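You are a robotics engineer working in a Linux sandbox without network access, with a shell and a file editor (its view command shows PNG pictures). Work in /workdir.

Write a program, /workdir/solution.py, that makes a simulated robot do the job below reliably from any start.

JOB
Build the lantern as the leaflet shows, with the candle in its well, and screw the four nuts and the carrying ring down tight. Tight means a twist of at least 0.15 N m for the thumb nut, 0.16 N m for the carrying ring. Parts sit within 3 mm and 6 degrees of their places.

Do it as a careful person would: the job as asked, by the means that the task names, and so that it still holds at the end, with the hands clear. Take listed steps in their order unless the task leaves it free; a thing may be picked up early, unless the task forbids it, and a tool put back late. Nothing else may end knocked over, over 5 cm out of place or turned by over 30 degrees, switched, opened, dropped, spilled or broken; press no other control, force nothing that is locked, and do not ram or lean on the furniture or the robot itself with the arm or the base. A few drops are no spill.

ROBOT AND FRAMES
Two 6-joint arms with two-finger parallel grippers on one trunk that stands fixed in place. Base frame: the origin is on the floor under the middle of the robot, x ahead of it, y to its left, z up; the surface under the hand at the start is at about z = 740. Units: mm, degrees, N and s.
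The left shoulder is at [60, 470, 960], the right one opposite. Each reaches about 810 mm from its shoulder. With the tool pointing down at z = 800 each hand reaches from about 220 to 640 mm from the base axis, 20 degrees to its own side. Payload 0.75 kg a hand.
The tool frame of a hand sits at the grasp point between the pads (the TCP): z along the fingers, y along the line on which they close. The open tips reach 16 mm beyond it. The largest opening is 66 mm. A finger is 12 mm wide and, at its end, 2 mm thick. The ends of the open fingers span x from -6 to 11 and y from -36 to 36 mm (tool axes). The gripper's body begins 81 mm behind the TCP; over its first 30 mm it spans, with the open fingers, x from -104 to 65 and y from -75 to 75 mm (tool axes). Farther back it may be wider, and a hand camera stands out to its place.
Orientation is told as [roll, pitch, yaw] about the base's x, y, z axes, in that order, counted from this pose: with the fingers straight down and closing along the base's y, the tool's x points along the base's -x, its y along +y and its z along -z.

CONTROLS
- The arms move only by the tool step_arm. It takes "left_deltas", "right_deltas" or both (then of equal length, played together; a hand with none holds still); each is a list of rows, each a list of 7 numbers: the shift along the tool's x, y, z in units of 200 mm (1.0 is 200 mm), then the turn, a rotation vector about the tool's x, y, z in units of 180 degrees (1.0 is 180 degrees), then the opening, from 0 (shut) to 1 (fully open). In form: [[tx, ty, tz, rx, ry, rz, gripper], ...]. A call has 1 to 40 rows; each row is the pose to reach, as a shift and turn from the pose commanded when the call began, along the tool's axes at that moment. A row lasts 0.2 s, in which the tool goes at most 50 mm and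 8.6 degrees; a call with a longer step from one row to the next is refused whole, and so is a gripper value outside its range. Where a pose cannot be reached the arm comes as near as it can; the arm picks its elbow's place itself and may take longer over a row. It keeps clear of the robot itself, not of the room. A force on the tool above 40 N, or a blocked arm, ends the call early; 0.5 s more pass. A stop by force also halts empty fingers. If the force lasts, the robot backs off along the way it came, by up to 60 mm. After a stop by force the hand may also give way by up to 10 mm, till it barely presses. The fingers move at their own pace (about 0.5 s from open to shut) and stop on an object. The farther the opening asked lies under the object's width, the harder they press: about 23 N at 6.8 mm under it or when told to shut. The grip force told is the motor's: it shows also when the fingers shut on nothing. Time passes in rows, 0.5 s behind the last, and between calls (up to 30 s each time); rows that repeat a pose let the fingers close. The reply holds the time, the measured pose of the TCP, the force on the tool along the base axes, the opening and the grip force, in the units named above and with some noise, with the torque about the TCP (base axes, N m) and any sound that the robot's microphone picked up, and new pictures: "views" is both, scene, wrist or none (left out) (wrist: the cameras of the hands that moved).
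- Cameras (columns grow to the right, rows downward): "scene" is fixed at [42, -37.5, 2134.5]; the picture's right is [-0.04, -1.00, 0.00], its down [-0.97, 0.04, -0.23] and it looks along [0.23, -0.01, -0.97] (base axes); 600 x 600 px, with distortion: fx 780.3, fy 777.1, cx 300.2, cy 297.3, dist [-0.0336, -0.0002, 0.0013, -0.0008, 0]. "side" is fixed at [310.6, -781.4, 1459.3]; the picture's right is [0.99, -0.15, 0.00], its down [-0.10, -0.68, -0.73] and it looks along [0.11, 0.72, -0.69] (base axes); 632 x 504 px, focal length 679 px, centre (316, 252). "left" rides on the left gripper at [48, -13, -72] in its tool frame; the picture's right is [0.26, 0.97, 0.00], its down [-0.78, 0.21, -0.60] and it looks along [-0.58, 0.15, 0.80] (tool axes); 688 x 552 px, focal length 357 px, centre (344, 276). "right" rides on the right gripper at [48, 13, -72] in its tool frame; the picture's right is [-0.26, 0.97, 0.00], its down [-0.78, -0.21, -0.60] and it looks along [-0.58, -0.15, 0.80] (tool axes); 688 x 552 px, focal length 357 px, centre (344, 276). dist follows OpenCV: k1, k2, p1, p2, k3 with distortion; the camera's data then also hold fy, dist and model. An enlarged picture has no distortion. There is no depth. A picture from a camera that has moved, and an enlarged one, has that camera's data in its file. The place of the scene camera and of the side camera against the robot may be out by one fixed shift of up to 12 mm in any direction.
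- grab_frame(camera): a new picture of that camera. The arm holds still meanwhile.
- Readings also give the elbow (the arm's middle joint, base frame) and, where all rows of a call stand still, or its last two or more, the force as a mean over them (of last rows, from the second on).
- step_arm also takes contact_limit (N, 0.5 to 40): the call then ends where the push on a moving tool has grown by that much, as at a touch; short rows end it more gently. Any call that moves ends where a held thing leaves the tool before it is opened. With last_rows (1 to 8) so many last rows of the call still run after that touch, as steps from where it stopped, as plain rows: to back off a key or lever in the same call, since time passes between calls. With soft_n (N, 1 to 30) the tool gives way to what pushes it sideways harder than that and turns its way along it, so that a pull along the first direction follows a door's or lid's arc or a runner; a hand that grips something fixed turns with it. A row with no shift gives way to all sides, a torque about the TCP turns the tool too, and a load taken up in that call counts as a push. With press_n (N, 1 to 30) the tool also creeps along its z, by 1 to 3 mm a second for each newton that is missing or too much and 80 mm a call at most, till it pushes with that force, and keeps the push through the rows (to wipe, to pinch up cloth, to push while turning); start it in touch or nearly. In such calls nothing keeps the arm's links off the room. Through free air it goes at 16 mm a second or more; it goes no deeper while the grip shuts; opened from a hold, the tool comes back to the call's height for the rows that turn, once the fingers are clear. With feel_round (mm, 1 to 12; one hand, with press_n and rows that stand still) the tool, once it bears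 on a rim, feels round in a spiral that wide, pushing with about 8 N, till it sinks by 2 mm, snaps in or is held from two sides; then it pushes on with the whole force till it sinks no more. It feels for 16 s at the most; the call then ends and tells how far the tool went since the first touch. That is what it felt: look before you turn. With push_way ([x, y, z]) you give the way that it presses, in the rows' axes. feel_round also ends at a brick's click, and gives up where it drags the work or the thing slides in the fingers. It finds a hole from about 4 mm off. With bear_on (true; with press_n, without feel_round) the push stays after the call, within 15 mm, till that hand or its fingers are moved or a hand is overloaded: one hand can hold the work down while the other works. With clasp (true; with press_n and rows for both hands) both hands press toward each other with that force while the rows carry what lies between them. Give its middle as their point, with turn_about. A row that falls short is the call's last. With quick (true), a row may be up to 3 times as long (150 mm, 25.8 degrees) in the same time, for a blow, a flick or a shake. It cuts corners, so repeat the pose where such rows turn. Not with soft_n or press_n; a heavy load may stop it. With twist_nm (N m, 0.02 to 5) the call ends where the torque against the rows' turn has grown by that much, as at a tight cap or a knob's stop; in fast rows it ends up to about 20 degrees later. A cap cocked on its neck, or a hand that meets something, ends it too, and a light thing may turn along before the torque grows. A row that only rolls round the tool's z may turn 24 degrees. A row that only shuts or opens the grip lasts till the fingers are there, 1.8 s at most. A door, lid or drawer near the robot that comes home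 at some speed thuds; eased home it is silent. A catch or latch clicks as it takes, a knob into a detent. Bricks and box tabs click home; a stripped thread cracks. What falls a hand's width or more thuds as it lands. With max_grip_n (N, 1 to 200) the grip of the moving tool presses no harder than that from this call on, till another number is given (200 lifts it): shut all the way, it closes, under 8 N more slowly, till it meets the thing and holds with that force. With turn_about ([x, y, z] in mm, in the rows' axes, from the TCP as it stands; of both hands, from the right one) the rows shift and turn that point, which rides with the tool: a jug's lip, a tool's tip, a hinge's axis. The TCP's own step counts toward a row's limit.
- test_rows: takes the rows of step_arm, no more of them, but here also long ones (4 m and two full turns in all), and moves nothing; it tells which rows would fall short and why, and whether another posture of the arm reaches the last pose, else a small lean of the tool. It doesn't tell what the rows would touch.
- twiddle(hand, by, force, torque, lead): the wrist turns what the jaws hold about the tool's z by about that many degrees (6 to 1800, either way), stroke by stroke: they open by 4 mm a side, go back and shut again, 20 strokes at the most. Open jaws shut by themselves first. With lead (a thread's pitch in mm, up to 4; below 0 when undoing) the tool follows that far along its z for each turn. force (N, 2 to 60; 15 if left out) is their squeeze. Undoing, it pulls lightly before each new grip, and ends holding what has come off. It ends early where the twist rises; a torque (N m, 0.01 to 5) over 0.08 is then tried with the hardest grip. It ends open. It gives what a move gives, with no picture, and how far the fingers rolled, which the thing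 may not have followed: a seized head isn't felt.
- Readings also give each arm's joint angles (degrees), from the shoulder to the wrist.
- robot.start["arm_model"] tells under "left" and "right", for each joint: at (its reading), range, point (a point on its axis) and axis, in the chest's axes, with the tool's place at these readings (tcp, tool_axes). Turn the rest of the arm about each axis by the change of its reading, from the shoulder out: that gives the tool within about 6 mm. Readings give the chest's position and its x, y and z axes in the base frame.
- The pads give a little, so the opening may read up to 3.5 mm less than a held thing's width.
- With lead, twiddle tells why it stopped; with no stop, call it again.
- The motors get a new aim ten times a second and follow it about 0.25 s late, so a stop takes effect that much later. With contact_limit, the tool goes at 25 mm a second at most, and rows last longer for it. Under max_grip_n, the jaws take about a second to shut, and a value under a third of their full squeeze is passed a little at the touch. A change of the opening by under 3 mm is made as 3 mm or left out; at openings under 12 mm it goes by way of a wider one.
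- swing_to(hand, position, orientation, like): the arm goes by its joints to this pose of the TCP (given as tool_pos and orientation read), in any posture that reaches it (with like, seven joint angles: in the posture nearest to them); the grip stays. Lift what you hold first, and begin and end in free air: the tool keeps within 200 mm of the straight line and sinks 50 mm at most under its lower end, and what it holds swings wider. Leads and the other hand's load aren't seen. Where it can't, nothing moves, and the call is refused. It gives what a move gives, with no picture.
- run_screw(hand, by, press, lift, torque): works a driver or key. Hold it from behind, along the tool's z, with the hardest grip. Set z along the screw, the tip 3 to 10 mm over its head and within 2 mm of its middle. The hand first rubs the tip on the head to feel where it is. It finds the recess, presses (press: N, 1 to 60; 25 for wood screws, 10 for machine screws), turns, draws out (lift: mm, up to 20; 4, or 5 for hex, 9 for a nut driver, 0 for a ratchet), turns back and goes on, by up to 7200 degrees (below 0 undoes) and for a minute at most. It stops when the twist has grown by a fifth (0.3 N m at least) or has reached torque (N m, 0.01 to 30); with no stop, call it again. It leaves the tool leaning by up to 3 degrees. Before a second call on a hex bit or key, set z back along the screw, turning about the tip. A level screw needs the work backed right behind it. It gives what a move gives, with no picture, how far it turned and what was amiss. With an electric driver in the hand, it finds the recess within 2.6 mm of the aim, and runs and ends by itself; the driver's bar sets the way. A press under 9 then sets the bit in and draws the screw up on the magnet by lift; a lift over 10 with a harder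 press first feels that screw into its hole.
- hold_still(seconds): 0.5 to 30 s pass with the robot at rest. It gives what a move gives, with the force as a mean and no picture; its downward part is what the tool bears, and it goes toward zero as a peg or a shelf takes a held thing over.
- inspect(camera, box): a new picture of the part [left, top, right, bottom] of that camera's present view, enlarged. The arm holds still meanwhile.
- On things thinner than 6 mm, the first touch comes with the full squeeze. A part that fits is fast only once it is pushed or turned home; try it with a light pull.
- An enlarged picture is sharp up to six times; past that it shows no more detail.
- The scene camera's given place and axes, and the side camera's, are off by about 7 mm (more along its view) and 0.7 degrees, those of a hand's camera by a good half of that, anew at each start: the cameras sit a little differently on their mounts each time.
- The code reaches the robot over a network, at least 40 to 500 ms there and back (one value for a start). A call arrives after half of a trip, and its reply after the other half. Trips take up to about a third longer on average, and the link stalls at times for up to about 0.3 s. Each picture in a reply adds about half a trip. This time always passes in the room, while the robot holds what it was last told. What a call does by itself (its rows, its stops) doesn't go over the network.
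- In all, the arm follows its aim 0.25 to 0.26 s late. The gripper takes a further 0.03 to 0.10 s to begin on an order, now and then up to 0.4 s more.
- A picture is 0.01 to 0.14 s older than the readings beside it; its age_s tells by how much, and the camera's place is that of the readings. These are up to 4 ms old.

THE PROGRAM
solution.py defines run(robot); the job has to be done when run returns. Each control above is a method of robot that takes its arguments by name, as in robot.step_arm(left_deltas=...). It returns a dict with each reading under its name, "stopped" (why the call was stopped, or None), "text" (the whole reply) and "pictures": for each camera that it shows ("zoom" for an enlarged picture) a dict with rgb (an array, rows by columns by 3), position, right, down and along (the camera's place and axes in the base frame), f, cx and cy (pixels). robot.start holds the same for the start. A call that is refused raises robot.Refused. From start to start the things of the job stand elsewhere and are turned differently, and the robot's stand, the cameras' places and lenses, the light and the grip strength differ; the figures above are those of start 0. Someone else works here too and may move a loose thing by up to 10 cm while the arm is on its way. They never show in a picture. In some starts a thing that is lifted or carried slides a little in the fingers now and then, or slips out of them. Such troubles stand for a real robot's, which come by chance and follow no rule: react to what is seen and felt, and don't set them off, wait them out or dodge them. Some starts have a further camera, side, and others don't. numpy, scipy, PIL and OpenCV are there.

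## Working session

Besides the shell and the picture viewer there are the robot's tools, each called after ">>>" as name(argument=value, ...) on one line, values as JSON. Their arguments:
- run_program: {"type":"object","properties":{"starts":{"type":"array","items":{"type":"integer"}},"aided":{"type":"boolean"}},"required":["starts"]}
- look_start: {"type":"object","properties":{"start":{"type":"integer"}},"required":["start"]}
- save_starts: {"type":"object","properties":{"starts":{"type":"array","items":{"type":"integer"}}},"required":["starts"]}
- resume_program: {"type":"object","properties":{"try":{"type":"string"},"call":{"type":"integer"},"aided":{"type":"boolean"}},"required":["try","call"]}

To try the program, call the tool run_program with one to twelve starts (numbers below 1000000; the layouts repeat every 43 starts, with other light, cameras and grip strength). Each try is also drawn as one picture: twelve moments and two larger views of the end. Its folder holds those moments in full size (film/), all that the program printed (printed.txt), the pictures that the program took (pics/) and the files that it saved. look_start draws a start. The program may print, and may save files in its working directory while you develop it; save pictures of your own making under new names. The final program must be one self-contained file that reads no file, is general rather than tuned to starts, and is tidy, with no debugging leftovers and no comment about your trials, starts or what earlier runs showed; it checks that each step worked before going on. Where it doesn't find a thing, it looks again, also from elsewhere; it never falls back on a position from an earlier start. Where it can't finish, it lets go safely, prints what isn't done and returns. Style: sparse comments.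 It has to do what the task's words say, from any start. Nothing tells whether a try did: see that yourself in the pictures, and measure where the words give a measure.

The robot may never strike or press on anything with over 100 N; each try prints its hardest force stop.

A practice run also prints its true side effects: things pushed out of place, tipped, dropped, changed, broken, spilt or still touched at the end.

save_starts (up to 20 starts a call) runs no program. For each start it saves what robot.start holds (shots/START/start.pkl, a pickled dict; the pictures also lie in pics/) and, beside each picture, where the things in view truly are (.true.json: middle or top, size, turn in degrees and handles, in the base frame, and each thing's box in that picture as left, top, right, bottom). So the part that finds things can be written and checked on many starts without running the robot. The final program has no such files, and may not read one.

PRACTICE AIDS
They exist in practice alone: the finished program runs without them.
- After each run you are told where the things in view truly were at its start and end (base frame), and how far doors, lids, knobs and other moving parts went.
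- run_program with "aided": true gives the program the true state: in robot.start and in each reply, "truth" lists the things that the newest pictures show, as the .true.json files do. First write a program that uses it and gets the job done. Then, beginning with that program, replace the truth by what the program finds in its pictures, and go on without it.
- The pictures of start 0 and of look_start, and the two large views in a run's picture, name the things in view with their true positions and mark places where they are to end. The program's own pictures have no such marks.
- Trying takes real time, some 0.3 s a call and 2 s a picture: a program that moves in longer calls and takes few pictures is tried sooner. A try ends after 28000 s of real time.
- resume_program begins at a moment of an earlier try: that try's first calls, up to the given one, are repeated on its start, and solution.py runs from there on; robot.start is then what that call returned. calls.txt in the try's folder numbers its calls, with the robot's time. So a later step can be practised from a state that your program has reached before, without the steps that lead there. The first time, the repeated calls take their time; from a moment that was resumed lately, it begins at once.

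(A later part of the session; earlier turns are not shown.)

```bash
cd /workdir; cat dev/src/40_world*
```

```text
# ---------------------------------------------------------------- what is where

FIT_NOISE = np.diag([0.08, 0.08, 0.08, 0.03, 0.03, 0.03]) ** 2
ROUGH_NOISE = np.diag([1, 1, 2, 0.4, 0.4, 0.3]) ** 2


class Frame:
    """A pose in its parent's frame. Its error is six states of the world's Kalman filter."""

    def __init__(self, world, local, parent, sd):
        self.world, n = world, len(world.P)
        self.at = slice(n, n + 6)
        world.P = np.pad(world.P, (0, 6))
        world.frames.append(self)
        self.put(local, parent, sd)

    @property
    def T(self):
        return self.local if self.parent is None else self.parent.T @ self.local

    @property
    def p(self):
        return self.T[:3, 3]

    def put(self, local, parent, sd):
        self.local, self.parent = local, parent
        self.world.P[self.at] = self.world.P[:, self.at] = 0
        self.loosen(sd)

    def loosen(self, sd, about=np.eye(4)):
        A = adjoint(about)
        self.world.P[self.at, self.at] += A @ np.diag(np.square(sd)) @ A.T

    def attach(self, parent):
        local, J = self.T, self.jacobian()
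        if parent is not None:
            local, J = inv(parent.T) @ local, self.jacobian_in(parent)
        A = np.eye(len(self.world.P))
        A[self.at] = J
        self.local, self.parent, self.world.P = local, parent, A @ self.world.P @ A.T

    def own_jacobian(self):
        return np.eye(6)

    def jacobian(self):
        J = np.zeros((6, len(self.world.P)))
        if self.parent is not None:
            J = adjoint(inv(self.local)) @ self.parent.jacobian()
        J[:, self.at] = self.own_jacobian()
        return J

    def jacobian_in(self, other):
        return self.jacobian() - adjoint(inv(self.T) @ other.T) @ other.jacobian()

    def doubt_in(self, other):
        H = self.jacobian_in(other)
        return H @ self.world.P @ H.T

    def correct(self, x):
        self.local = self.local @ twist(x)

    def under(self, other):
        return self is other or (self.parent is not None and self.parent.under(other))


class Joints(Frame):
    """The wrist's flange, from the joints' readings and their unknown offsets."""

    def __init__(self, world, hand, q):
        self.hand, self.q, self.offsets = hand, q, np.zeros(6)
        root = Frame(world, pose(shoulder(hand)), None, (4, 4, 4, 0.3, 0.3, 0.3))
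        super().__init__(world, np.eye(4), root, (1, 1, 1.3, 2, 2.5, 2.5))
        self.correct(0)

    def correct(self, x):
        self.offsets = self.offsets + x
        self.local = shifted(forward(self.hand, self.q + self.offsets), -shoulder(self.hand))

    def own_jacobian(self):
        T, axes, points = chain(self.hand, self.q + self.offsets)
        return np.hstack([np.radians(np.cross(axes, T[:3, 3] - points)) @ T[:3, :3], axes @ T[:3, :3]]).T


class Body(Frame):
    def __init__(self, world, kind):
        super().__init__(world, np.eye(4), None, np.ones(6))
        self.kind, self.shape = kind, SHAPES[kind]
        self.found, self.seat = False, None

    @property
    def middle(self):
        return apply(self.T, self.shape.middle)

    def solids(self):
        return [(self.T, s) for s in self.shape.solids]

    def load(self):
        """This body and all that stands on it."""
        return [self] + [b for group in self.world.parts.values() for b in group if b is not self and b.under(self)]

    def nudge(self, shift, turn, lift=0.0, lean=0.0):
        """Allows for a move along the table, and perhaps a little off it."""
        self.loosen((shift, shift, lift, lean, lean, turn), inv(self.T) @ pose(self.middle))

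    def rest(self, T, shift=2.0, turn=2.0):
        self.put(T, None, np.zeros(6))
        self.nudge(shift, turn, *((0.1, 0.03) if lean_of(T) < 1 else (0.7, 6)))
        self.seat = None
        for body in self.load():
            body.found = True

    def forget(self):
        self.put(self.T, None, np.ones(6))
        self.seat = None
        for body in self.load():
            body.found = False


class Seat:
    """Where a part belongs, and how far above that it first meets what guides it."""

    def __init__(self, kind, parent, local, period, entry):
        self.kind, self.parent, self.local, self.period, self.entry = kind, parent, local, period, entry
        self.thread, self.tight = kind in ("nut", "ring"), False

    @property
    def T(self):
        return self.parent.T @ self.local

    @property
    def body(self):
        return next((b for b in self.parent.world.parts[self.kind] if b.seat is self), None)

    @property
    def done(self):
        return self.body is not None and self.tight == self.thread

    @property
    def empty(self):
        return not any(b.found and b.parent not in b.world.tools and norm(b.p - self.T[:3, 3]) < 15
                       for b in self.parent.world.parts[self.kind])

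    def targets(self, T=None):
        T = self.T if T is None else T
        return [T @ flat(0, 0, (self.entry - 4) * self.thread, yaw) for yaw in range(0, 360, self.period or 15)]

    def nearest(self, body):
        yaw = yaw_of(inv(self.T) @ body.T)
        return self.T @ flat(0, 0, 0, yaw - wrap(yaw, self.period) if self.period else yaw)

    def miss(self, body):
        return untwist(inv(self.nearest(body)) @ body.T)

    def sunk(self, body):
        """How far the highest corner of a body's foot has gone in."""
        P = body.shape.points
        return self.entry - apply(inv(self.T) @ body.T, P[P[:, 2] < 0.1])[:, 2].max()

    def guides(self, body):
        x = self.miss(body)
        return norm(x[:2]) < 3.5 and 2 < self.sunk(body) < self.entry + 4 and norm(x[3:5]) < 12 and abs(x[5]) < 25

    def holds(self, body):
        x = self.miss(body)
        return norm(x[:2]) < 2.9 and abs(x[2]) < 2.7 and norm(x[3:]) < 5.5

    def takes(self, body):
        return self.guides(body) if self.thread else self.holds(body)


class World:
    def __init__(self):
        self.P, self.frames, self.arms = np.zeros((0, 0)), [], {}
        self.parts = {kind: [Body(self, kind) for _ in range(4 if kind in ("post", "pane", "nut") else 1)]
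                      for kind in SHAPES}
        base, roof, board, rack = map(self.one, ("base", "roof", "board", "rack"))
        self.seats = {
            "post": [Seat("post", base, flat(50 * a, 50 * b, 19, 180 + 90 * k), 360, 138) for k, (a, b) in enumerate(CORNERS)],
            "candle": [Seat("candle", base, flat(0, 0, 19), 0, 5)],
            "pane": [Seat("pane", base, flat(0, 0, 24, 90 * k) @ flat(0, 50, 0), 180, 115) for k in range(4)],
            "roof": [Seat("roof", base, flat(0, 0, 139), 90, 18)],
            "cowl": [Seat("cowl", roof, flat(0, 0, 44), 0, 24)],
            "nut": [Seat("nut", base, flat(50 * a, 50 * b, 147), 0, 10) for a, b in CORNERS],
            "ring": [Seat("ring", roof, flat(0, 0, 60), 0, 8)]}
        self.slots = {"post": [Seat("post", board, flat(35 * a, 35 * b, 10), 90, 26) for a, b in CORNERS],
                      "pane": [Seat("pane", rack, flat(x, 0, 6, 90), 180, 14) for x in (-75, -25, 25, 75)]}
        for kind, sd in (("post", (0.5, 0.5, 0.2, 0.1, 0.1, 1)), ("pane", (1, 0.4, 0.2, 1, 0.1, 0.3))):
            for body, slot in zip(self.parts[kind], self.slots[kind]):
                body.put(slot.local, slot.parent, sd)

    @property
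    def bodies(self):
        return [b for group in self.parts.values() for b in group if b.found]

    @property
    def tools(self):
        return [arm.tool for arm in self.arms.values()]

    def one(self, kind):
        return self.parts[kind][0]

    def absorb(self, H, cov, x, info):
        """Takes in the best twist x of a measurement with the prior cov and the information info."""
        prior = np.linalg.inv(cov)
        gain = self.P @ H.T @ prior
        self.P = self.P - gain @ (cov - np.linalg.inv(info + prior)) @ gain.T
        self.P = (self.P + self.P.T) / 2
        step = gain @ x
        for frame in self.frames:
            frame.correct(step[frame.at])

    def assume(self, body, T, sd):
        """Takes in that a body lies within sd of the pose T, which rides with its parent."""
        H = body.jacobian_in(body.parent)
        cov, info = H @ self.P @ H.T + FIT_NOISE, np.diag(1 / np.square(sd))
        self.absorb(H, cov, np.linalg.solve(info + np.linalg.inv(cov), info @ untwist(inv(body.T) @ T)), info)

    def screens(self, camera, but=()):
        """What may hide an edge: solids in the camera's frame, each with a margin."""
        back = inv(camera.T)
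        found = [(back @ T, s, 0.5) for b in self.bodies if b not in but and not b.shape.clear for T, s in b.solids()]
        found.append((back, PLATFORM, 3))
        for arm in self.arms.values():
            if camera is arm.camera:
                found += [(back @ T, s, -2 if but and but[0].shape.clear else 0.6) for T, s in arm.fingers()]
            else:
                found += [(back @ T, s, 5) for T, s in arm.solids()]
        return found

    @staticmethod
    def unhidden(view, P, screens):
        """Which of the points P, in the camera's frame, show in the view."""
        ok = (P[:, 2] > 15) & view.inside(view.pixels(P))
        rays, far = unit(P), norm(P)
        for T, solid, margin in screens:
            middle = apply(T, solid.middle)
            reach = solid.radius + margin
            near = ok & (norm(np.cross(rays, middle)) < reach) & (far > norm(middle) - reach)
            if near.any():
                back = inv(T)
                ok[near] = ~solid.hides(apply(back, P[near]), back[:3, 3], margin)
        return ok

    def edges(self, view, parts, screens):
        """A function that gives the visible edge points of some rigidly joined shapes at a pose."""
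        def visible(T):
            found = []
            for k, (shape, local) in enumerate(parts):
                P, G, group = shape.outline(inv(T @ local)[:3, 3])
                found.append((apply(local, P), G @ local[:3, :3].T, group + 100 * k))
            P, G, group = map(np.concatenate, zip(*found))
            own = [(T @ local, s, -0.15) for shape, local in parts if not shape.clear for s in shape.solids]
            ok = self.unhidden(view, apply(T, P), screens + own)
            return P[ok], G[ok], group[ok]
        return visible

    def fit(self, view, camera, bodies, noise=FIT_NOISE, near=None):
        """Fits bodies as one rigid group, looking no farther than near (mm and degrees) if that is given."""
        first = bodies[0]
        H = first.jacobian_in(camera)
        cov = spread = H @ self.P @ H.T + noise
        if near is not None:
            A = adjoint(pose(first.shape.middle))
            spread = np.linalg.inv(np.linalg.inv(cov) + np.linalg.inv(A @ np.diag(np.repeat(near, 3) ** 2.0) @ A.T))
        edges = self.edges(view, [(b.shape, inv(first.T) @ b.T) for b in bodies], self.screens(camera, bodies))
        fit = match(view, inv(camera.T) @ first.T, edges, cov, spread)
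        fit.H, fit.cov = H, cov
        return fit

    def prefer(self, view, camera, body, others, bonus, noise=FIT_NOISE):
        """Moves a body to one of some other local poses if that fits clearly better. Tells whether it did."""
        options, scores = [body.local] + others, []
        for body.local in options:
            fit = self.fit(view, camera, [body], noise)
            scores.append(fit.hits - 0.65 * fit.count - 0.3 * fit.surprise + bonus * (not scores))
        body.local = options[int(np.argmax(scores))]
        return body.local is not options[0]

    def measure(self, view, camera, bodies, least=0.55, **options):
        """As fit, and a good fit corrects the estimate."""
        fit = self.fit(view, camera, bodies, **options)
        fit.good = fit.hits >= 12 and fit.share >= least and fit.surprise < (80 if fit.hits > 10 + 0.7 * fit.count else 30)
        if fit.good:
            self.absorb(fit.H, fit.cov, fit.x, fit.info)
        return fit
```

```bash
cd /workdir; cat dev/src/45_find* dev/src/50_arm*
```

```text
# ---------------------------------------------------------------- finding things

# Bounds on log(green), log(red / blue) and log(red / green), all against the table's grey.
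BROWN, WOOD = ((-1.6, 0.07, 0.05), (-0.42, 0.42, 0.25)), ((-0.5, 0.24, 0.06), (0.4, 0.65, 0.23))
WHITE, GREY = ((0.08, -0.16, -0.08), (1, 0.14, 0.06)), ((-0.55, -0.07, -0.04), (0.18, 0.08, 0.04))
COLOURS = {"base": BROWN, "roof": BROWN, "board": WOOD, "rack": WOOD, "leaflet": WHITE, "post": WHITE, "pane": WHITE,
           "candle": ((-0.25, 0.085, -0.02), (0.7, 0.27, 0.085)), "cowl": ((-2.5, 0.55, 0.36), (0.6, 1.7, 0.85)),
           "nut": ((-1.8, 0.68, 0.08), (0.9, 2.4, 0.35)), "ring": ((-4, -0.3, -0.15), (-0.58, 0.07, 0.05))}
AREA = ((150, -760), (800, 640))


def grid(lo, hi, step, z=TABLE):
    x, y = np.meshgrid(np.arange(lo[0], hi[0], step), np.arange(lo[1], hi[1], step), indexing="ij")
    return np.dstack([x, y, np.full(x.shape, z, float)])


def resting(kind, turn):
    R = rot(turn)
    return pose(-(SHAPES[kind].points @ R[2]).min() * Z, R)


def ways_to_rest(kind):
    """A part's stable poses on a table, the usual one first, each with the turn after which it looks the same."""
    turns = {"base": [((0, 0, 0), 90)], "board": [((0, 0, 0), 90)], "rack": [((0, 0, 0), 180)],
             "roof": [((0, 0, 0), 90)], "pane": [((90, 0, 0), 180)],
             "post": [((0, 0, 0), 90), ((90, 0, 0), 180)], "ring": [((106, 0, 0), 360), ((0, 0, 0), 180)],
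             "candle": [((0, 0, 0), 0), ((90, 0, 0), 360)], "cowl": [((0, 0, 0), 0), ((180, 0, 0), 0)],
             "nut": [((0, 0, 0), 0), ((180, 0, 0), 0), ((90, 0, 0), 180)]}
    return [(resting(kind, turn), period) for turn, period in turns[kind]]


def level(T, ways):
    """The stable pose that is nearest to T."""
    rest = max((r for r, _ in ways), key=lambda r: r[2, :3] @ T[2, :3])
    return pose((*T[:2, 3], TABLE + rest[2, 3]), rot((0, 0, yaw_of(T @ inv(rest)))) @ rest[:3, :3])


class Sight:
    """A picture with its camera, and what of the table it shows."""

    def __init__(self, world, view, camera, enlarge=None):
        self.world, self.view, self.camera, self.enlarge = world, view, camera, enlarge
        P = grid((250, -400), (650, 400), 8).reshape(-1, 3)
        colours = view.lookup(view.soft, self.pixels(P[self.shows(P)]))
        colours = colours if len(colours) > 200 else view.soft[::4, ::4].reshape(-1, 3)
        plain = (colours[:, 1] > 75) & (np.ptp(colours, axis=1) < 0.18 * colours[:, 1])
        grey = np.median(colours[plain] if plain.any() else colours, 0)
        r, g, b = np.log((view.soft + 2) / (grey + 2)).transpose(2, 0, 1)
        self.tones = np.dstack([g, r - b, r - g])

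    def pixels(self, P):
        return self.view.pixels(apply(inv(self.camera.T), P))

    def shows(self, P, but=()):
        return self.world.unhidden(self.view, apply(inv(self.camera.T), P), self.world.screens(self.camera, but))

    def mask(self, bounds):
        return ((self.tones > bounds[0]) & (self.tones < bounds[1])).all(2).astype(np.float32)

    def unexplained(self, kind):
        """Where the kind's colour shows and no known thing of that colour accounts for it."""
        mask = self.mask(COLOURS[kind])
        known = [(T, s) for b in self.world.bodies if COLOURS[b.kind] == COLOURS[kind] for T, s in b.solids()]
        known += [(T, s) for arm in self.world.arms.values() for T, s in arm.solids()] + [(np.eye(4), PLATFORM)]
        for T, solid in known:
            P = apply(inv(self.camera.T) @ T, solid.points)
            if P[:, 2].min() > 5:
                outline = cv2.convexHull(np.clip(self.view.pixels(P), -5000, 5000).astype(np.int32))
                cv2.fillConvexPoly(mask, outline, 0)
        return mask

    def blobs(self, kind, ways, area=AREA):
        """Poses on the table at which a part would cover its colour, with the table round it; the best first."""
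        view, shape = self.view, SHAPES[kind]
        own, table = self.unexplained(kind), self.mask(GREY)
        solids = shape.solids if kind == "ring" else shape.solids[:1]
        size = 2 * max(s.radius for s in solids)
        inner = np.vstack([s.middle + 0.8 * (s.skin(size / 7) - s.middle) for s in solids])
        inner = inner[rng.permutation(len(inner))[:70]]
        hull, middle = np.vstack([s.points for s in solids]), shape.middle
        places = grid(*area, np.clip(size / 16, 2.5, 16)).reshape(-1, 3)
        places = places[apply(inv(self.camera.T), places)[:, 2] > 30]
        places = places[view.inside(self.pixels(places), -view.w / 4)]
        if not len(places):
            return []
        scale = view.f[0] / np.median(norm(places - self.camera.p))
        near = cv2.blur(own, (max(3, int(size * scale * 0.7)),) * 2)
        outward = np.array([heading(a)[:2] for a in range(0, 360, 24)])
        found = []
        for rest, period in ways:
            at = places[view.lookup(near, self.pixels(places + apply(rest, middle)[2] * Z)) > 0.12]
            for yaw in np.arange(-period / 2, period / 2, 10) if period else [0]:
                T = flat(0, 0, 0, yaw) @ shifted(rest, -apply(rest, middle) * (1, 1, 0))
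                uv = self.pixels(at[:, None] + apply(T, inner))
                seen = view.inside(uv, 0)
                score = (view.lookup(own, uv) * seen).sum(1) / np.maximum(seen.sum(1), 0.7 * len(inner))
                best = np.argsort(-score)[:400]
                uv = self.pixels(at[best, None] + apply(T, hull))
                corners = np.take_along_axis(uv, (uv @ outward.T).argmax(1)[..., None], 1)
                uv = corners + (1.5 + 3 * scale) * outward
                score = score[best] * (0.45 + 0.55 * view.lookup(table, uv).mean(1)) - 0.5 * view.lookup(own, uv).mean(1)
                found += [(s, at[k], T) for s, k in zip(score, best) if s > 0.2]
        picked = []
        for score, place, T in sorted(found, key=lambda f: -f[0]):
            if len(picked) < 8 and all(norm(place - other) > 0.6 * size for _, other, _ in picked):
                picked.append((score, place, T))
        return [(score, shifted(T, place)) for score, place, T in picked]

    def close_up(self, bodies):
        """An enlarged picture of the bodies, if the camera is far from them."""
        if self.enlarge is None:
            return self.view
        uv = self.pixels(np.vstack([apply(b.T, b.shape.points) for b in bodies]))
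        half = int(np.clip(np.ptp(uv, axis=0).max() / 2 + 14, 55, 220))
        u, v = np.clip((uv.min(0) + uv.max(0)) / 2, half, (self.view.w - half, self.view.h - half)).astype(int).tolist()
        return self.enlarge([u - half, v - half, u + half, v + half])

    def confirms(self, body, least=0.6, near=None):
        group = body.load()
        return self.world.measure(self.close_up(group), self.camera, group, least, noise=ROUGH_NOISE, near=near).good

    def finds_in(self, body, seats):
        """Looks for a lost body in some seats or slots."""
        for seat in seats:
            body.put(seat.local @ flat(0, 0, 4 * seat.thread), seat.parent, (0.7, 0.7, 2.5, 0.7, 0.7, 2))
            body.found = True
            if self.confirms(body, 0.7):
                return True
        body.forget()
        return False

    def track(self, body):
        """Finds a body that was pushed away, with all that stands on it, by its edges."""
        start, trials = body.T, []
        for shift in grid((-90, -90), (91, 91), 45, 0).reshape(-1, 3):
            body.rest(shifted(start, shift), 40, 20)
            fit = self.world.fit(self.view, self.camera, body.load(), ROUGH_NOISE, (20, 12))
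            trials.append((fit.hits / (fit.count + 15), body.T @ twist(fit.x)))
        body.rest(level(max(trials, key=lambda t: t[0])[1], ways_to_rest(body.kind)), 20, 10)
        if not self.confirms(body, near=(4, 4)):
            body.rest(start, 6, 4)

    def discover(self, body, ways, area=AREA):
        """Looks for a body that is not yet found, by its colour first and then by its edges."""
        trials, group = [], body.load()
        for score, T in self.blobs(body.kind, ways, area):
            body.rest(T, 40, 30)
            if self.shows(apply(T, body.shape.points), group + self.world.parts["pane"]).mean() > 0.3:
                fit = self.world.fit(self.view, self.camera, group, ROUGH_NOISE, (6, 6))
                trials.append((score + fit.hits / (fit.count + 10), T @ twist(fit.x) if fit.share > 0.5 else T))
        for score, T in sorted(trials, key=lambda t: -t[0])[:3]:
            body.rest(level(T, ways), 40, 30)
            if score > 0.7 and self.confirms(body, near=(5, 8)):
                return True
        body.forget()
        return False

    def table_front(self):
        """How near to the robot the table is seen to come."""
        nearest = min(apply(b.T, b.shape.points)[:, 0].min() for b in self.world.bodies)
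        P = grid((150, -380), (nearest + 8, 380), 3)[::-1]
        seen = self.shows(P.reshape(-1, 3)).reshape(P.shape[:2])
        tone = self.view.lookup(self.tones[..., 0], self.pixels(P))
        for k in range(2, len(P) - 2):
            both = seen[k - 2:k + 3].all(0)
            if both.sum() < 30 or np.median(np.ptp(tone[k - 2:k + 3, both], axis=0)) > 0.06:
                return min(P[k, 0, 0], nearest)
        return min(170, nearest)

    def find_leaflet(self):
        """It stands behind the parts and faces the robot."""
        leaflet, white = self.world.one("leaflet"), self.mask(WHITE)
        places = np.array([b.p for b in self.world.bodies])
        inner = leaflet.shape.middle + 0.95 * (leaflet.shape.solids[0].skin(25) - leaflet.shape.middle)
        trials = []
        for x in (20, 90, 160):
            for y in (-100, 0, 100, 200):
                leaflet.rest(flat(places[:, 0].max() + x, self.world.one("base").p[1] + y, TABLE), 200, 15)
                fit = self.world.fit(self.view, self.camera, [leaflet], near=(40, 9))
                T = leaflet.T @ twist(fit.x)
                trials.append((fit.hits / (fit.count + 15) + 0.5 * self.view.lookup(white, self.pixels(apply(T, inner))).mean(), T))
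        score, T = max(trials, key=lambda t: t[0])
        leaflet.rest(flat(*T[:2, 3], TABLE, yaw_of(T)), 4, 1)
        if score < 0.6:
            leaflet.forget()
        return leaflet.found


# ---------------------------------------------------------------- the arms

FRICTION = np.array([0.15, 0.65, 0.3, 0.15, 0.2, 0.2])
STIFFNESS = np.array([43, 265, 227, 78, 37, 10.4])
LOWEST = np.array([-150, -95, 25, -110, 12, -165])
HIGHEST = np.array([150, 66, 170, 110, 121, 165])
PARKED = np.array([-70.0, -35, 110, 0, 95, -50])
FLEX = np.array([0.3, 0.3, 0.3, 0.06, 0.06, 0.06])


def between(A, B, t):
    return pose(A[:3, 3] + t * (B[:3, 3] - A[:3, 3]), A[:3, :3] @ rot(t * rotvec(inv(A) @ B)))


def play(paths, free=True, turn=8.0, **options):
    """Takes arms along paths of joint readings, leading each joint by its friction. Returns why they stopped, if so."""
    arms = list(paths)
    count = max(map(len, paths.values()))
    todo = [np.array([paths[arm][min(k, len(paths[arm]) - 1)] for arm in arms]) for k in range(count)]
    while todo:
        start = before = np.array([arm.q for arm in arms])
        aims = [np.array([arm.aim for arm in arms])]
        lead = aims[0] - start
        while todo and len(aims) < 36:
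            lead = np.clip(lead + 4 * (todo[0] - before), -FRICTION, FRICTION)
            before = todo.pop(0)
            x = np.array([untwist(inv(forward(arm.hand, a)) @ forward(arm.hand, b))
                          for arm, a, b in zip(arms, aims[-1], before + lead)])
            pieces = 1 + int(max(norm(x[:, :3]).max() / 46, norm(x[:, 3:]).max() / turn))
            aims += list(np.linspace(aims[-1], before + lead, pieces + 1)[1:])
        aims = np.array(aims[1:41])
        reply = arms[0].robot.step_arm(**{arm.hand + "_deltas": arm.rows(aims[:, k]) for k, arm in enumerate(arms)}, **options)
        for k, arm in enumerate(arms):
            arm.read(reply)
            arm.aim = arm.q.copy() if reply["stopped"] else aims[-1, k]
            if free and not reply["stopped"]:
                lag = arm.aim - arm.q
                stuck = lag - np.clip(lag, -1.3 * FRICTION, 1.3 * FRICTION)
                arm.aim = arm.aim - np.where(abs(arm.q - start[k]) > 0.15, 0.7 * (lag - lead[k]), stuck)
        if reply["stopped"]:
            return reply["stopped"]
    return None


class Arm:
    def __init__(self, robot, world, hand):
        self.robot, self.world, self.hand = robot, world, hand
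        read = self.read_pose(robot.start)
        self.mount = inv(read) @ View(robot.start["pictures"][hand]).told
        self.joints = Joints(world, hand, inverse(hand, read))
        self.wrist = Frame(world, np.eye(4), self.joints, (1.2, 1.2, 0.7, 0.3, 0.3, 0.3))
        self.tool = Frame(world, np.eye(4), self.wrist, FLEX)
        self.camera = Frame(world, self.mount, self.tool, (2.8, 2.8, 4.9, 0.25, 0.25, 0.25))
        self.aim = self.q.copy()
        self.read(robot.start)
        self.opening, self.width = MAX_GAP, 0.0
        world.arms[hand] = self

    @property
    def q(self):
        return self.joints.q

    @property
    def T(self):
        return self.tool.T

    @property
    def held(self):
        return next((b for b in self.world.bodies if b.parent is self.tool), None)

    @property
    def gripping(self):
        return self.opening == 0 and max(self.width - 4.5, 0.6) < self.gap < self.width + 2.5

    def read_pose(self, reply):
        turn = Rotation.from_euler("xyz", reply[self.hand + "_orientation"], degrees=True)
        return pose(reply[self.hand + "_tool_pos"], turn.as_matrix() @ TOOL_DOWN)

    def read(self, reply):
        self.gap = reply[self.hand + "_finger_gap"]
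        self.force = np.array(reply.get(self.hand + "_mean force", reply[self.hand + "_contact_force"]))
        self.torque = reply[self.hand + "_moment"][2]
        self.arrive(self.read_pose(reply))
        return reply

    def arrive(self, read):
        q = inverse(self.hand, read, self.q)
        keep, at = np.exp(-norm(q - self.q) / 40), self.tool.at
        self.world.P[at] *= keep
        self.world.P[:, at] *= keep
        self.tool.loosen(FLEX * np.sqrt(1 - keep ** 2))
        self.tool.local = twist(keep * untwist(self.tool.local))
        self.joints.q = q
        self.joints.correct(0)

    def picture(self, zoom=None):
        if zoom is None:
            view = View(self.robot.grab_frame(camera=self.hand)["pictures"][self.hand])
        else:
            view = View(self.robot.inspect(camera=self.hand, box=zoom)["pictures"]["zoom"])
        self.arrive(view.told @ inv(self.mount))
        return view

    def sight_fingers(self, view):
        """Fixes the camera's place on the hand by the fingertips in its picture."""
        H = self.tool.jacobian_in(self.camera)
        cov = H @ self.world.P @ H.T + FIT_NOISE
        edges = self.world.edges(view, [(fingertips_shape(self.gap), np.eye(4))], [])
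        fit = match(view, inv(self.camera.local), edges, cov, cov)
        if fit.share > 0.7:
            self.world.absorb(H, cov, fit.x, fit.info)
        return fit.share > 0.7

    def fingers(self, T=None):
        T = self.T if T is None else T
        return [(T @ pose(side * self.gap / 2 * Y), solid) for side, solid in FINGERS.items()]

    def solids(self):
        points = chain(self.hand, self.q + self.joints.offsets)[2]
        limbs = []
        for a, b in (points[1:3], points[2:4]):
            z = unit(b - a)
            y = unit(np.cross(Z, z))
            limbs.append((pose(a, np.array([np.cross(y, z), y, z]).T), LIMB))
        return self.fingers() + [(self.T, s) for s in PALM + [LENS]] + limbs

    def solve(self, T):
        """The readings at which the tool truly has the pose T."""
        nominal = shifted(inv(self.joints.parent.T) @ T @ inv(self.wrist.local @ self.tool.local), shoulder(self.hand))
        return inverse(self.hand, nominal) - self.joints.offsets

    def pose_at(self, q):
        flange = shifted(forward(self.hand, q + self.joints.offsets), -shoulder(self.hand))
        return self.joints.parent.T @ flange @ self.wrist.local @ self.tool.local

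    def strain(self, T):
        """How awkward each of the poses T is; infinite where the arm cannot take it."""
        q = self.solve(T)
        cost = ((np.maximum(60 - q[..., 2], 0) / 20) ** 2 + (q[..., 3] / 70) ** 2 + ((180 - lean_of(T)) / 28) ** 2
                + (np.maximum(35 - q[..., 4], 0) / 15) ** 2 + (np.maximum(abs(q[..., 5]) - 110, 0) / 35) ** 2)
        return np.where(((q > LOWEST) & (q < HIGHEST)).all(-1), cost, np.inf)

    def play(self, path, **options):
        return play({self: path}, **options)

    def rows(self, aims):
        back = inv(forward(self.hand, self.aim))
        return [[*map(float, untwist(back @ forward(self.hand, q)) / (200, 200, 200, 180, 180, 180)),
                 self.opening / MAX_GAP] for q in aims]

    def line(self, T, step=30.0, start=None):
        A = self.T if start is None else start
        x = untwist(inv(A) @ T)
        n = int(max(1, np.ceil(norm(x[:3]) / step), np.ceil(norm(x[3:]) / min(6, step))))
        return [self.solve(between(A, T, (k + 1) / n)) for k in range(n)]

    def curve(self, corners, step=38.0):
        """Rows along straight pieces in joint space, eased at both ends."""
        qs = np.vstack([np.linspace(a, b, 25)[1:] for a, b in zip([self.q] + corners, corners)])
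        qs = np.vstack([self.q, qs])
        poses = [forward(self.hand, q) for q in qs]
        steps = np.array([untwist(inv(A) @ B) for A, B in zip(poses, poses[1:])])
        effort = np.max([norm(steps[:, :3]) / step, norm(steps[:, 3:]) / 7.2, abs(np.diff(qs, axis=0)).max(1) / 14], 0)
        effort = np.r_[0, np.cumsum(effort + 1e-9)]
        pace = np.ones(int(np.ceil(effort[-1])) + 1)
        pace[[0, -1]] = 0.5
        marks = np.cumsum(pace) / pace.sum() * effort[-1]
        return list(np.array([np.interp(marks, effort, q) for q in qs.T]).T)

    def move(self, T, step=30.0, **options):
        path = self.line(T, step)
        return self.play(path + path[-1:], **options)

    def settle(self, T, point=(0, 0, 0), within=0.6, tries=6):
        """Corrects until a point of the tool is within so many mm of where it lies with the tool at T."""
        for _ in range(tries):
            miss = apply(T, point) - apply(self.T, point)
            if norm(miss * (1, 1, 0.6)) < within and norm(rotvec(inv(self.T) @ T)) < 0.3 + within / 2:
                return True
            if self.move(T):
                break
        return False

    def sway(self, T, point, press, reach, turn=(0, 0), rows=12, lead_in=()):
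        """Bears down from T with a force that grows from press[0] to press[1], while a point of the tool
        sways by reach in all directions, rocks by turn[0] and twists by turn[1]."""
        q, at = self.solve(T), apply(T, point)
        _, axes, pivots = chain(self.hand, q + self.joints.offsets)
        J = np.cross(axes, at - pivots) / 1000
        give = np.degrees(J / STIFFNESS[:, None])
        soft = give[:, :2] * np.array([1, 0, 0, 1, 1, 1])[:, None]
        soft = soft @ np.linalg.inv(1000 * np.radians(J[:, :2].T @ soft))
        sink = -give[:, 2] + 0.5 * soft @ (1000 * np.radians(J[:, :2].T @ give[:, 2]))
        spin = np.array([self.solve(turned(T, axis, at)) - q for axis in (X, Y, Z)]).T
        path, phase = list(lead_in), rng.uniform(0, 360)
        for k in range(1, rows + 1):
            force, size = (np.interp(k, (1, rows), x) for x in (press, reach))
            side = np.sin(k * np.pi / 3) * heading(phase + 11 * k)
            angles = turn[0] * np.cross(side, Z) + turn[1] * np.sin(k * np.pi / 4) * Z
            path.append(q + force * sink + soft @ (size * side[:2]) + spin @ angles)
        return self.play(path + path[-1:], free=False)

    def roll(self, angle, step, **options):
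        """Turns the wrist alone; a positive angle tightens."""
        ends = np.linspace(0, angle * SIDE[self.hand], int(abs(angle) / step) + 2)[1:]
        aims = self.aim + np.outer(np.r_[ends, ends[-1]], np.arange(6) == 5)
        reply = self.read(self.robot.step_arm(**{self.hand + "_deltas": self.rows(aims)}, **options))
        self.aim[5] = self.q[5] if reply["stopped"] else aims[-1, 5]
        return reply["stopped"]

    def shut(self, width):
        self.width = width
        self.grip(0)

    def rise(self, height):
        self.move(self.pose_at(raised(self, self.T, self.T[2, 3] + height)), step=15)

    def grip(self, opening):
        self.opening = opening
        self.read(self.robot.step_arm(**{self.hand + "_deltas": self.rows([self.aim] * 2)}))
```

```bash
cd /workdir; cat dev/src/60_plan* dev/src/70_hands*
```

```text
# ---------------------------------------------------------------- planning

FINGER_SKIN = {side: solid.skin(5) for side, solid in FINGERS.items()}
PALM_SKIN = np.vstack([solid.skin(14) for solid in PALM + [LENS]])
LANTERN = np.vstack([Solid(box((-72, -72, 0), (72, 72, 158))).skin(4), Solid(prism(28, 150, 210)).skin(4)])
PAD = np.array([2.0, 0, TIP - 2])


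def hand_points(gap):
    return np.vstack([P + side * gap / 2 * Y for side, P in FINGER_SKIN.items()] + [PALM_SKIN])


class Relief:
    """The heights of all that stands on the table, widened by a margin."""
    CELL, ORIGIN, SIZE = 2.0, np.array([-300, -1100]), (700, 1100)

    def __init__(self, world, but=(), site=None):
        P = [apply(b.T, b.shape.skin) for b in world.bodies if b not in but and b.parent not in world.tools]
        P = np.vstack(P + [np.zeros((1, 3)) if site is None else apply(site, LANTERN)])
        self.plain, self.widened, self.known = np.full(self.SIZE, TABLE, np.float32), {}, {}
        (x0, x1), (y0, y1) = self.cells(PLATFORM.points[[0, -1]])
        self.plain[x0:x1, y0:y1] = PLATFORM.points[-1, 2]
        np.maximum.at(self.plain, self.cells(P), P[:, 2])

    def cells(self, P):
        at = np.clip((P[..., :2] - self.ORIGIN) / self.CELL, 0, np.array(self.SIZE) - 1).astype(int)
        return at[..., 0], at[..., 1]

    def height(self, P, margin):
        if margin not in self.widened:
            size = 2 * int(round(margin / self.CELL)) + 1
            self.widened[margin] = cv2.dilate(self.plain, cv2.getStructuringElement(cv2.MORPH_ELLIPSE, (size, size)))
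        return self.widened[margin][self.cells(P)]

    def room(self, P, margin):
        return (P[..., 2] - self.height(P, margin)).min(-1)

    def crowding(self, T, gap):
        """How tight it is for a hand at T; infinite if it would touch something."""
        key = (gap, *np.rint(T[:3] * (100, 100, 100, 2)).ravel())
            P = apply(T, hand_points(gap))
            P[-len(PALM_SKIN):, 2] -= 4
            self.known[key] = next((cost for margin, cost in ((4, np.inf), (8, 2.7), (16, 0.7)) if self.room(P, margin) < 0.2), 0)


class Grasps:
    """Ways to hold a part: the tool's pose in its frame to take it, and once the pads have squared it."""

    def __init__(self, width, yaws, tilts, spots, skews=(0,), clearance=9):
        self.width, self.opening = width, min(width + 2 * clearance, MAX_GAP)
        taken, held, costs = [], [], []
        for spot, cost in spots:
            spot = spot if np.ndim(spot) == 2 else pose(spot)
            for yaw in yaws:
                for tilt in tilts:
                    for skew_by in skews:
                        G = pose(R=rot(tilt * Y) @ TOOL_DOWN) @ pose(-PAD)
                        taken.append(spot @ flat(0, 0, 0, yaw + skew_by) @ G)
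                        held.append(spot @ flat(0, 0, 0, yaw) @ G)
                        costs.append(cost + abs(skew_by))
        self.taken, self.held, self.costs = map(np.array, (taken, held, costs))


def both_ways(*tilts):
    return [0] + [sign * t for t in tilts for sign in (1, -1)]


def hoop_spots():
    """Where the hoop of a lying ring can be pinched."""
    rest = ways_to_rest("ring")[0][0]
    for angle in range(-100, 101, 25):
        out = rot(angle * Y) @ Z
        x, y, z = apply(rest, 29 * Z + 15 * out)
        across = rest[:3, :3] @ out
        for height in (3.6, 5.2, 7):
            yield inv(rest) @ flat(x, y, height, np.degrees(np.arctan2(-across[0], across[1]))), 3 + abs(height - z + 1) / 2


ROUND, SQUARE = range(0, 360, 15), range(0, 360, 90)
STEEP, FLAT = both_ways(12, 22, 31, 39, 46), both_ways(45, 55, 65, 78, 90, 106)[1:]
GRASPS = {
    "post": Grasps(22, SQUARE, STEEP, [((0, 0, 62), 0), ((0, 0, 78), 0.5), ((0, 0, 95), 1.5), ((0, 0, 106), 3)]),
    "pane": Grasps(3, (0, 180), STEEP + [55, -55], [((0, 0, 78), 0), ((0, 0, 92), 0.4), ((0, 0, 102), 1)]
                   + [((x, 0, 102), 5) for x in (-22, 22)], (0, 8, -8, 15, -15), 11),
    "candle": Grasps(44, ROUND, STEEP, [((0, 0, 42), 0), ((0, 0, 51), 0.7)], clearance=8),
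    "roof": Grasps(34, SQUARE, STEEP, [((0, 0, 27), 0), ((0, 0, 33), 1)]),
    "cowl": Grasps(54, ROUND, STEEP, [((0, 0, 3.6), 0), ((0, 0, 5.2), 0.3), ((0, 0, 7.5), 1.5)]),
    "nut": Grasps(20.5, ROUND, STEEP, [((0, 0, 7), 0), ((0, 0, 9), 1)]),
    "ring": Grasps(24, (0, 180), STEEP, [((0, 0, 5), 0), ((0, 0, 7), 0.5)]),
    "base": Grasps(5.5, ROUND, STEEP, [((0, 0, 128), 0)], clearance=11),
}
LYING_GRASPS = {
    "post": [Grasps(22, (90, 270), FLAT, [((0, 0, 75), 0), ((0, 0, 100), 1)])],
    "candle": [Grasps(44, (90, 270), FLAT, [((0, 0, 40), 0)], clearance=8)],
    "ring": [Grasps(24, (90, 270), FLAT + [122, -122, 138, -138], [((0, 0, 6.5), 0)], clearance=12),
             Grasps(6, (0, 180), STEEP, hoop_spots(), clearance=6.5)],
}


class Move:
    """One way to take a part to a pose."""

    def __init__(self, cost, arm, grasps, k, target):
        self.cost, self.arm, self.target = cost, arm, target
        self.taken, self.held, self.width, self.opening = grasps.taken[k], grasps.held[k], grasps.width, grasps.opening


def grasps_for(body, T):
    return [GRASPS[body.kind]] if lean_of(T) < 30 else LYING_GRASPS.get(body.kind, [])


def standoff(body, T, tool):
    """How far above its grasp the hand is clear of a body at T."""
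    return max(30.0, apply(T, body.shape.points)[:, 2].max() + 14 - apply(tool, TIP * Z)[..., 2])


def upright(arm, points):
    """Poses of a hand that points straight down, with its pads at the points and its wrist not rolled."""
    out = unit((points - shoulder(arm.hand)) * (1, 1, 0))
    T = np.zeros(out.shape[:-1] + (4, 4))
    T[..., :3, 0], T[..., :3, 1], T[..., :3, 2], T[..., :3, 3], T[..., 3, 3] = -out, np.cross(Z, out), -Z, points + PAD[2] * Z, 1
    return T


def move_costs(arm, grasps, T, targets, rise, watched):
    """How awkward each grasp is for each target. A watched move is better with the camera looking down."""
    picks = T @ grasps.taken
    costs = grasps.costs + arm.strain(picks) + 0.3 * arm.strain(shifted(picks, 50 * Z))
    ks = np.flatnonzero(np.isfinite(costs) & (abs(picks[:, 2, 1]) < 0.2) & (lean_of(picks) > 120))
    puts = targets[None] @ grasps.held[ks, None]
    table = np.full((len(picks), len(targets)), np.inf)
    table[ks] = (costs[ks, None] + 0.5 * (arm.strain(puts) + arm.strain(shifted(puts, rise * Z)))
                 + abs(arm.solve(puts)[..., 5] - arm.solve(picks[ks])[:, None, 5]) / 150
                 + watched * (np.maximum(-puts[..., 2, 0] - 0.15, 0) / 0.13) ** 2)
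    return table


def plan_move(arms, body, T, targets, rise, before, after, watched=False):
    """The best way to take a body from T to one of the targets, arriving from rise mm above it."""
    best, limit = None, 45
    for grasps in grasps_for(body, T)[:1 if watched else 2]:
        costs = np.array([move_costs(arm, grasps, T, np.array(targets), rise, watched) + 0.5 * (arm.q[0] < -30)
                          for arm in arms])
        for a, k, j in zip(*np.unravel_index(np.argsort(costs, axis=None), costs.shape)):
            if costs[a, k, j] >= limit:
                break
            cost = costs[a, k, j] + before.crowding(T @ grasps.taken[k], grasps.opening)
            if cost < limit:
                cost += after.crowding(targets[j] @ grasps.held[k], grasps.width + 8)
            if cost < limit:
                best, limit = Move(cost, arms[a], grasps, k, targets[j]), cost
    return best


def least_costs(arms, body, targets, rise):
    """For each target, how awkward the best watched move of a body is, whatever stands about."""
    return np.min([np.full(len(targets), 25)] + [move_costs(arm, grasps, body.T, np.array(targets), rise, True).min(0)
                                                 for arm in arms for grasps in grasps_for(body, body.T)[:1]], 0)


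def plan_carry(arms, base, site, relief):
    """How both hands can take the base by two opposite rods: the poses it goes through and each hand's grasp."""
    grasps, outline, best = GRASPS["base"], base.shape.solids[0].skin(8), (np.inf, None, None)
    hand = hand_points(grasps.opening)[::4]
    for turn in wrap(yaw_of(site) - yaw_of(base.T), 90) + np.array([0, 90, -90]):
        for late in (0, 0.8, 0.4):
            ts = np.linspace(0, 1, 16)
            way = np.array([flat(*base.p + t * (site[:3, 3] - base.p), yaw_of(base.T) + turn * np.clip((t - late) / (1 - late), 0, 1))
                            for t in ts])
            lift = 16 + max(relief.height(apply(T, outline), 8).max() for T in way) - TABLE
            for a, b in CORNERS:
                cost, holds = abs(turn) / 30 + late + (lift / 20) ** 2, []
                for arm, rod in zip(arms, (flat(50 * a, 50 * b, 0), flat(-50 * a, -50 * b, 0))):
                    G = rod @ grasps.held
                    apart = ((hand @ G[:, :3, :3].transpose(0, 2, 1) + G[:, None, :3, 3]) @ unit(rod[:3, 3])).min(1)
                    costs = sum(arm.strain(shifted(T @ G, lift * Z)) for T in way[::5]) / 2 + np.maximum(45 - apart, 0) / 5
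                    costs[apart < 25] = np.inf
                    k = next((k for k in np.argsort(costs)[:20]
                              if all(np.isfinite(relief.crowding(T @ G[k], grasps.opening)) for T in way[::15])), None)
                    cost += np.inf if k is None else costs[k]
                    holds.append(G[k])
                if cost < best[0]:
                    best = cost, [way[0], *shifted(way, lift * Z), way[-1]], holds
    return best


def raised(arm, T, z):
    """Joint angles for T lifted to z, drawn in toward the shoulder where that is out of reach."""
    T = shifted(T, max(z - T[2, 3], 0) * Z)
    w = apply(T, -HAND * Z) - shoulder(arm.hand)
    spare = np.sqrt(max(597 ** 2 - w[2] ** 2, 1)) - norm(w[:2])
    return np.clip(arm.solve(shifted(T, min(spare, 0) * unit(w * (1, 1, 0)))), LOWEST, HIGHEST)


def route(arm, q, relief, floor=0):
    """The corners of a way to the joint angles q that clears the table's things."""
    load = [apply(b.local, b.shape.hull) for b in arm.world.bodies if b.parent is arm.tool]
    P = np.vstack([hand_points(max(arm.gap, arm.opening))[::3]] + load)

    def room(q):
        return relief.room(apply(arm.pose_at(q), P), 16)

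    start, end = arm.T, arm.pose_at(q)
    best = None
    for z in range(int(max(min(start[2, 3], end[2, 3]), floor)), 1240, 25):
        tops = [raised(arm, T, z) if T[2, 3] < z else at for T, at in ((start, arm.q), (end, q))]
        count = int(max(norm(start[:3, 3] - end[:3, 3]) / 18, abs(tops[0] - tops[1]).max() / 7)) + 2
        least = min(room(at) for at in np.linspace(*tops, count))
        if best is None or least > best[0]:
            best = least, z
        if least > (12 if count < 5 else 24):
            break
    up, down = ([raised(arm, T, z) for z in np.arange(best[1], T[2, 3] + 5, -45)] for T in (start, end))
    return up[::-1] + down + [q]


# ---------------------------------------------------------------- seeing and handling

BIG = ("base", "rack", "board", "roof")
SMALL = ("candle", "cowl", "nut", "ring")


class Moved(Trouble):
    """A part is not where it was planned to be taken."""


class Hands:
    """Looking, travelling, taking and letting go."""

    def __init__(self, robot):
        self.robot, self.world = robot, World()
        self.arms = [Arm(robot, self.world, hand) for hand in SIDE]
        self.base = self.world.one("base")
        self.cameras = {name: Frame(self.world, View(picture).told, None, (7, 7, 12, 0.7, 0.7, 0.7))
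                        for name, picture in robot.start["pictures"].items() if name not in SIDE}
        self.front, self.origin = 170.0, None

    def sight(self, name):
        def enlarge(box):
            return View(self.robot.inspect(camera=name, box=box)["pictures"]["zoom"])
        return Sight(self.world, View(self.robot.grab_frame(camera=name)["pictures"][name]), self.cameras[name], enlarge)

    def look(self, arm, *wanted):
        """Corrects the estimate by a picture of the hand's camera. Tells whether all the wanted bodies were seen."""
        world, view = self.world, arm.picture()
        self.view = view
        marks = [b for b in world.bodies if b.kind in BIG and b.parent is None]
        if max(np.sqrt(np.diag(b.doubt_in(arm.camera))[:3]).max() for b in marks[:2]) > 6:
            world.measure(view, arm.camera, [b for mark in marks for b in mark.load()], noise=ROUGH_NOISE, least=0.45)
        seen = self.seen = []
        for body in marks:
            group = [b for b in body.load() if b.kind != "pane" and (b not in wanted or b is body)]
            if world.measure(view, arm.camera, group if body is self.base else [body]).good:
                seen.append(body)
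        for body in wanted:
            if body.kind == "pane" and body.parent is arm.tool:
                pivots = [turned(body.local, angle * Y, PAD) for angle in both_ways(4, 8, 13, 18)[1:]]
                world.prefer(view, arm.camera, body, pivots, 6)
            if body not in marks and world.measure(view, arm.camera, [body], least=0.45).good:
                seen.append(body)
        return all(body in seen for body in wanted)

    def park(self, *arms):
        arms = [arm for arm in arms if abs(arm.q - PARKED).max() > 8]
        if arms:
            relief = Relief(self.world) if self.world.bodies else None
            play({arm: arm.curve(route(arm, PARKED, relief, 1050) if relief else [raised(arm, arm.T, 1060), PARKED])
                  for arm in arms})

    def travel(self, arm, T, alone=True):
        if alone:
            self.park(*(other for other in self.arms if other is not arm))
        floor = 1050 if arm.q[0] < -30 else 0
        path = arm.curve(route(arm, arm.solve(T), Relief(self.world), floor))
        if arm.play(path + path[-1:]):
            raise Trouble("the arm was stopped on its way")

    def vantage(self, arm, point, distance=290, roll=0, lowest=1000):
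        """A pose from which the hand's camera shows a point above the fingers."""
        toward = np.degrees(np.arctan2(*(point - shoulder(arm.hand))[1::-1]))
        ray = arm.camera.local[:3, :3] @ unit((0, -0.3, 1))
        poses = []
        for yaw in range(-150, 151, 30):
            for tilt in range(-15, 50, 15):
                R = rot(tilt * np.cross(-Z, heading(toward))) @ rot((0, 0, toward + yaw)) @ TOOL_DOWN
                poses += [(abs(yaw - roll) / 25 + abs(far - distance) / 40,
                           pose(point - R @ (arm.camera.local[:3, 3] + far * ray), R))
                          for far in range(distance - 40, distance + 200, 40)]
        costs, poses = map(np.array, zip(*poses))
        costs = costs + arm.strain(poses) + np.where(poses[:, 2, 3] < lowest, np.inf, 0)
        return poses[costs.argmin()] if np.isfinite(costs.min()) else None

    def nearest_arm(self, point):
        return min(self.arms, key=lambda arm: norm(point - shoulder(arm.hand)))

    def calibrate(self, arm):
        """Learns how the arm's readings are out, from views of the parts with the wrist in several postures."""
        marks = [b for b in self.world.bodies if b.kind in BIG]
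        point = (self.base.p + min(marks, key=lambda b: norm(b.p - shoulder(arm.hand))).p) / 2
        for roll in (-90, 0, 90):
            self.travel(arm, self.vantage(arm, point, 330, roll))
            arm.sight_fingers(arm.picture())
            self.look(arm)

    def discover(self, sight, bodies, any_way=False):
        world, given_up = self.world, set()
        for body in bodies:
            if not body.found and body.kind not in given_up:
                ways = ways_to_rest(body.kind)
                seats = [s for s in world.slots.get(body.kind, []) + world.seats.get(body.kind, []) if any_way and s.empty]
                if not (sight.discover(body, ways if any_way else ways[:1]) or sight.finds_in(body, seats)):
                    given_up.add(body.kind)
        return all(body.found for body in bodies)

    def search(self, bodies, any_way=True):
        """Looks for lost things with the fixed cameras, and then with the hands from many places."""
        if all(body.found for body in bodies):
            return
        self.park(*self.arms)
        if any(self.discover(self.sight(name), bodies, any_way) for name in self.cameras):
            return
        points = grid((240, -520), (660, 460), 190).reshape(-1, 3)
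        lost = next(body for body in bodies if not body.found)
        points = sorted(points, key=lambda point: norm(point - lost.p))
        for roll in (0, 120):
            for point in sorted(points[:6], key=lambda p: p[1]) + sorted(points[6:], key=lambda p: p[1]):
                arm = self.nearest_arm(point)
                T = self.vantage(arm, point, roll=roll)
                if T is not None:
                    self.travel(arm, T)
                    if self.base.found:
                        self.look(arm)
                    if self.discover(Sight(self.world, arm.picture(), arm.camera), bodies, any_way):
                        return
        raise Trouble(f"the {next(body.kind for body in bodies if not body.found)} was not found")

    def map_table(self):
        """The places between the parts, and in front of them, where something may be set down."""
        P = np.vstack([apply(b.T, b.shape.points) for b in self.world.bodies if b.kind != "leaflet"])[:, :2]
        P = np.vstack([P, P * (0, 1)])
        planes = ConvexHull(P).equations
        places = grid((max(self.front + 35, 225), AREA[0][1]), AREA[1], 12).reshape(-1, 3)
        self.places = places[(places[:, :2] @ planes[:, :2].T + planes[:, 2]).max(1) < -20]

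    def read_grooves(self, post, view, camera):
        """Turns a post's estimate to where its grooves fit best. Tells whether that changed it."""
        others = [post.local @ flat(0, 0, 0, yaw) for yaw in (90, 180, 270)]
        changed = self.world.prefer(view, camera, post, others, 1.5, ROUGH_NOISE)
        if changed:
            post.put(post.local, post.parent, (1, 1, 0.3, 0.2, 0.2, 1.5))
        return changed

    def set_down(self, arm, body, target):
        """Stands a held body on the table."""
        self.travel(arm, shifted(target, 25 * Z) @ inv(body.local))
        self.check_hold(arm, body)
        self.slacken(body, 2)
        self.look(arm, body)
        T = target @ inv(body.local)
        arm.move(shifted(T, 3 * Z), step=10)
        arm.sway(T, PAD, (1, 2), (0, 0), rows=2, lead_in=arm.line(T, 2))
        self.let_go(arm, body, arm.width + 14)
        body.rest(level(body.T, ways_to_rest(body.kind)), 3, 4)
        if not self.look(arm, body):
            self.refind(arm, body)

    def approach(self, arm, body, T, alone=True):
        """Brings a hand to T, over a body, and makes sure that the body is still there."""
        before = body.T
        self.travel(arm, T, alone)
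        body.nudge(1.5, 1.5)
        if not self.look(arm, body):
            self.refind(arm, body)
        if body.kind == "post":
            self.read_grooves(body, self.view, arm.camera)
        if norm(body.p - before[:3, 3]) > 12 or norm(rotvec(inv(before) @ body.T)) > 15:
            raise Moved(f"the {body.kind} has moved")

    def reach_for(self, move, body):
        goal = body.T @ move.taken
        move.arm.opening = move.opening
        self.approach(move.arm, body, shifted(goal, standoff(body, body.T, goal) * Z))

    def refind(self, arm, body):
        """Looks round the place where a body should have been."""
        body.nudge(10, 8)
        if not self.look(arm, body):
            body.forget()
            self.discover(Sight(self.world, self.view, arm.camera), [body])
            raise Moved(f"the {body.kind} is not where it was")

    def close_on(self, move, body):
        arm, goal = move.arm, body.T @ move.taken
        self.origin = body.T
        arm.move(shifted(goal, 4 * Z), step=18)
        arm.move(goal, step=3)
        arm.settle(goal, PAD, 1.5, 2)
        arm.shut(move.width)
        if not arm.gripping:
            body.nudge(5, 5)
            raise Trouble(f"the {body.kind} was not grasped")
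        local = inv(arm.T) @ body.T
        at, squeezed = apply(local @ move.held, PAD), local[:3, :3] @ move.held[:3, 1]
        local = shifted(turned(local, np.degrees(np.cross(squeezed, Y)), at), -at[1] * Y)
        body.put(local, arm.tool, np.zeros(6))
        self.slacken(body, 1.5)

    def lift(self, arm, body):
        arm.move(shifted(arm.T, (34 if body.kind in ("pane", "post") else 22) * Z), step=15)
        self.check_hold(arm, body)

    @staticmethod
    def slacken(body, by):
        """Allows for a held body's shifting and turning between the pads."""
        turn = 0.4 if body.kind in ("nut", "cowl") else 1.0
        body.loosen(by * np.array([0.8, 0.25, 0.6, turn, turn, 0.5 * turn]), inv(body.local) @ pose(PAD))

    @staticmethod
    def check_hold(arm, body):
        if not arm.gripping:
            raise Trouble(f"the {body.kind} is not in the fingers")

    def let_go(self, arm, body, opening):
        """Eases off, opens and draws the hand up."""
        arm.play([arm.q], free=False)
        body.attach(None)
        arm.grip(min(opening, MAX_GAP))
        arm.move(shifted(arm.T, standoff(body, body.T, arm.T) * Z), step=15)
```

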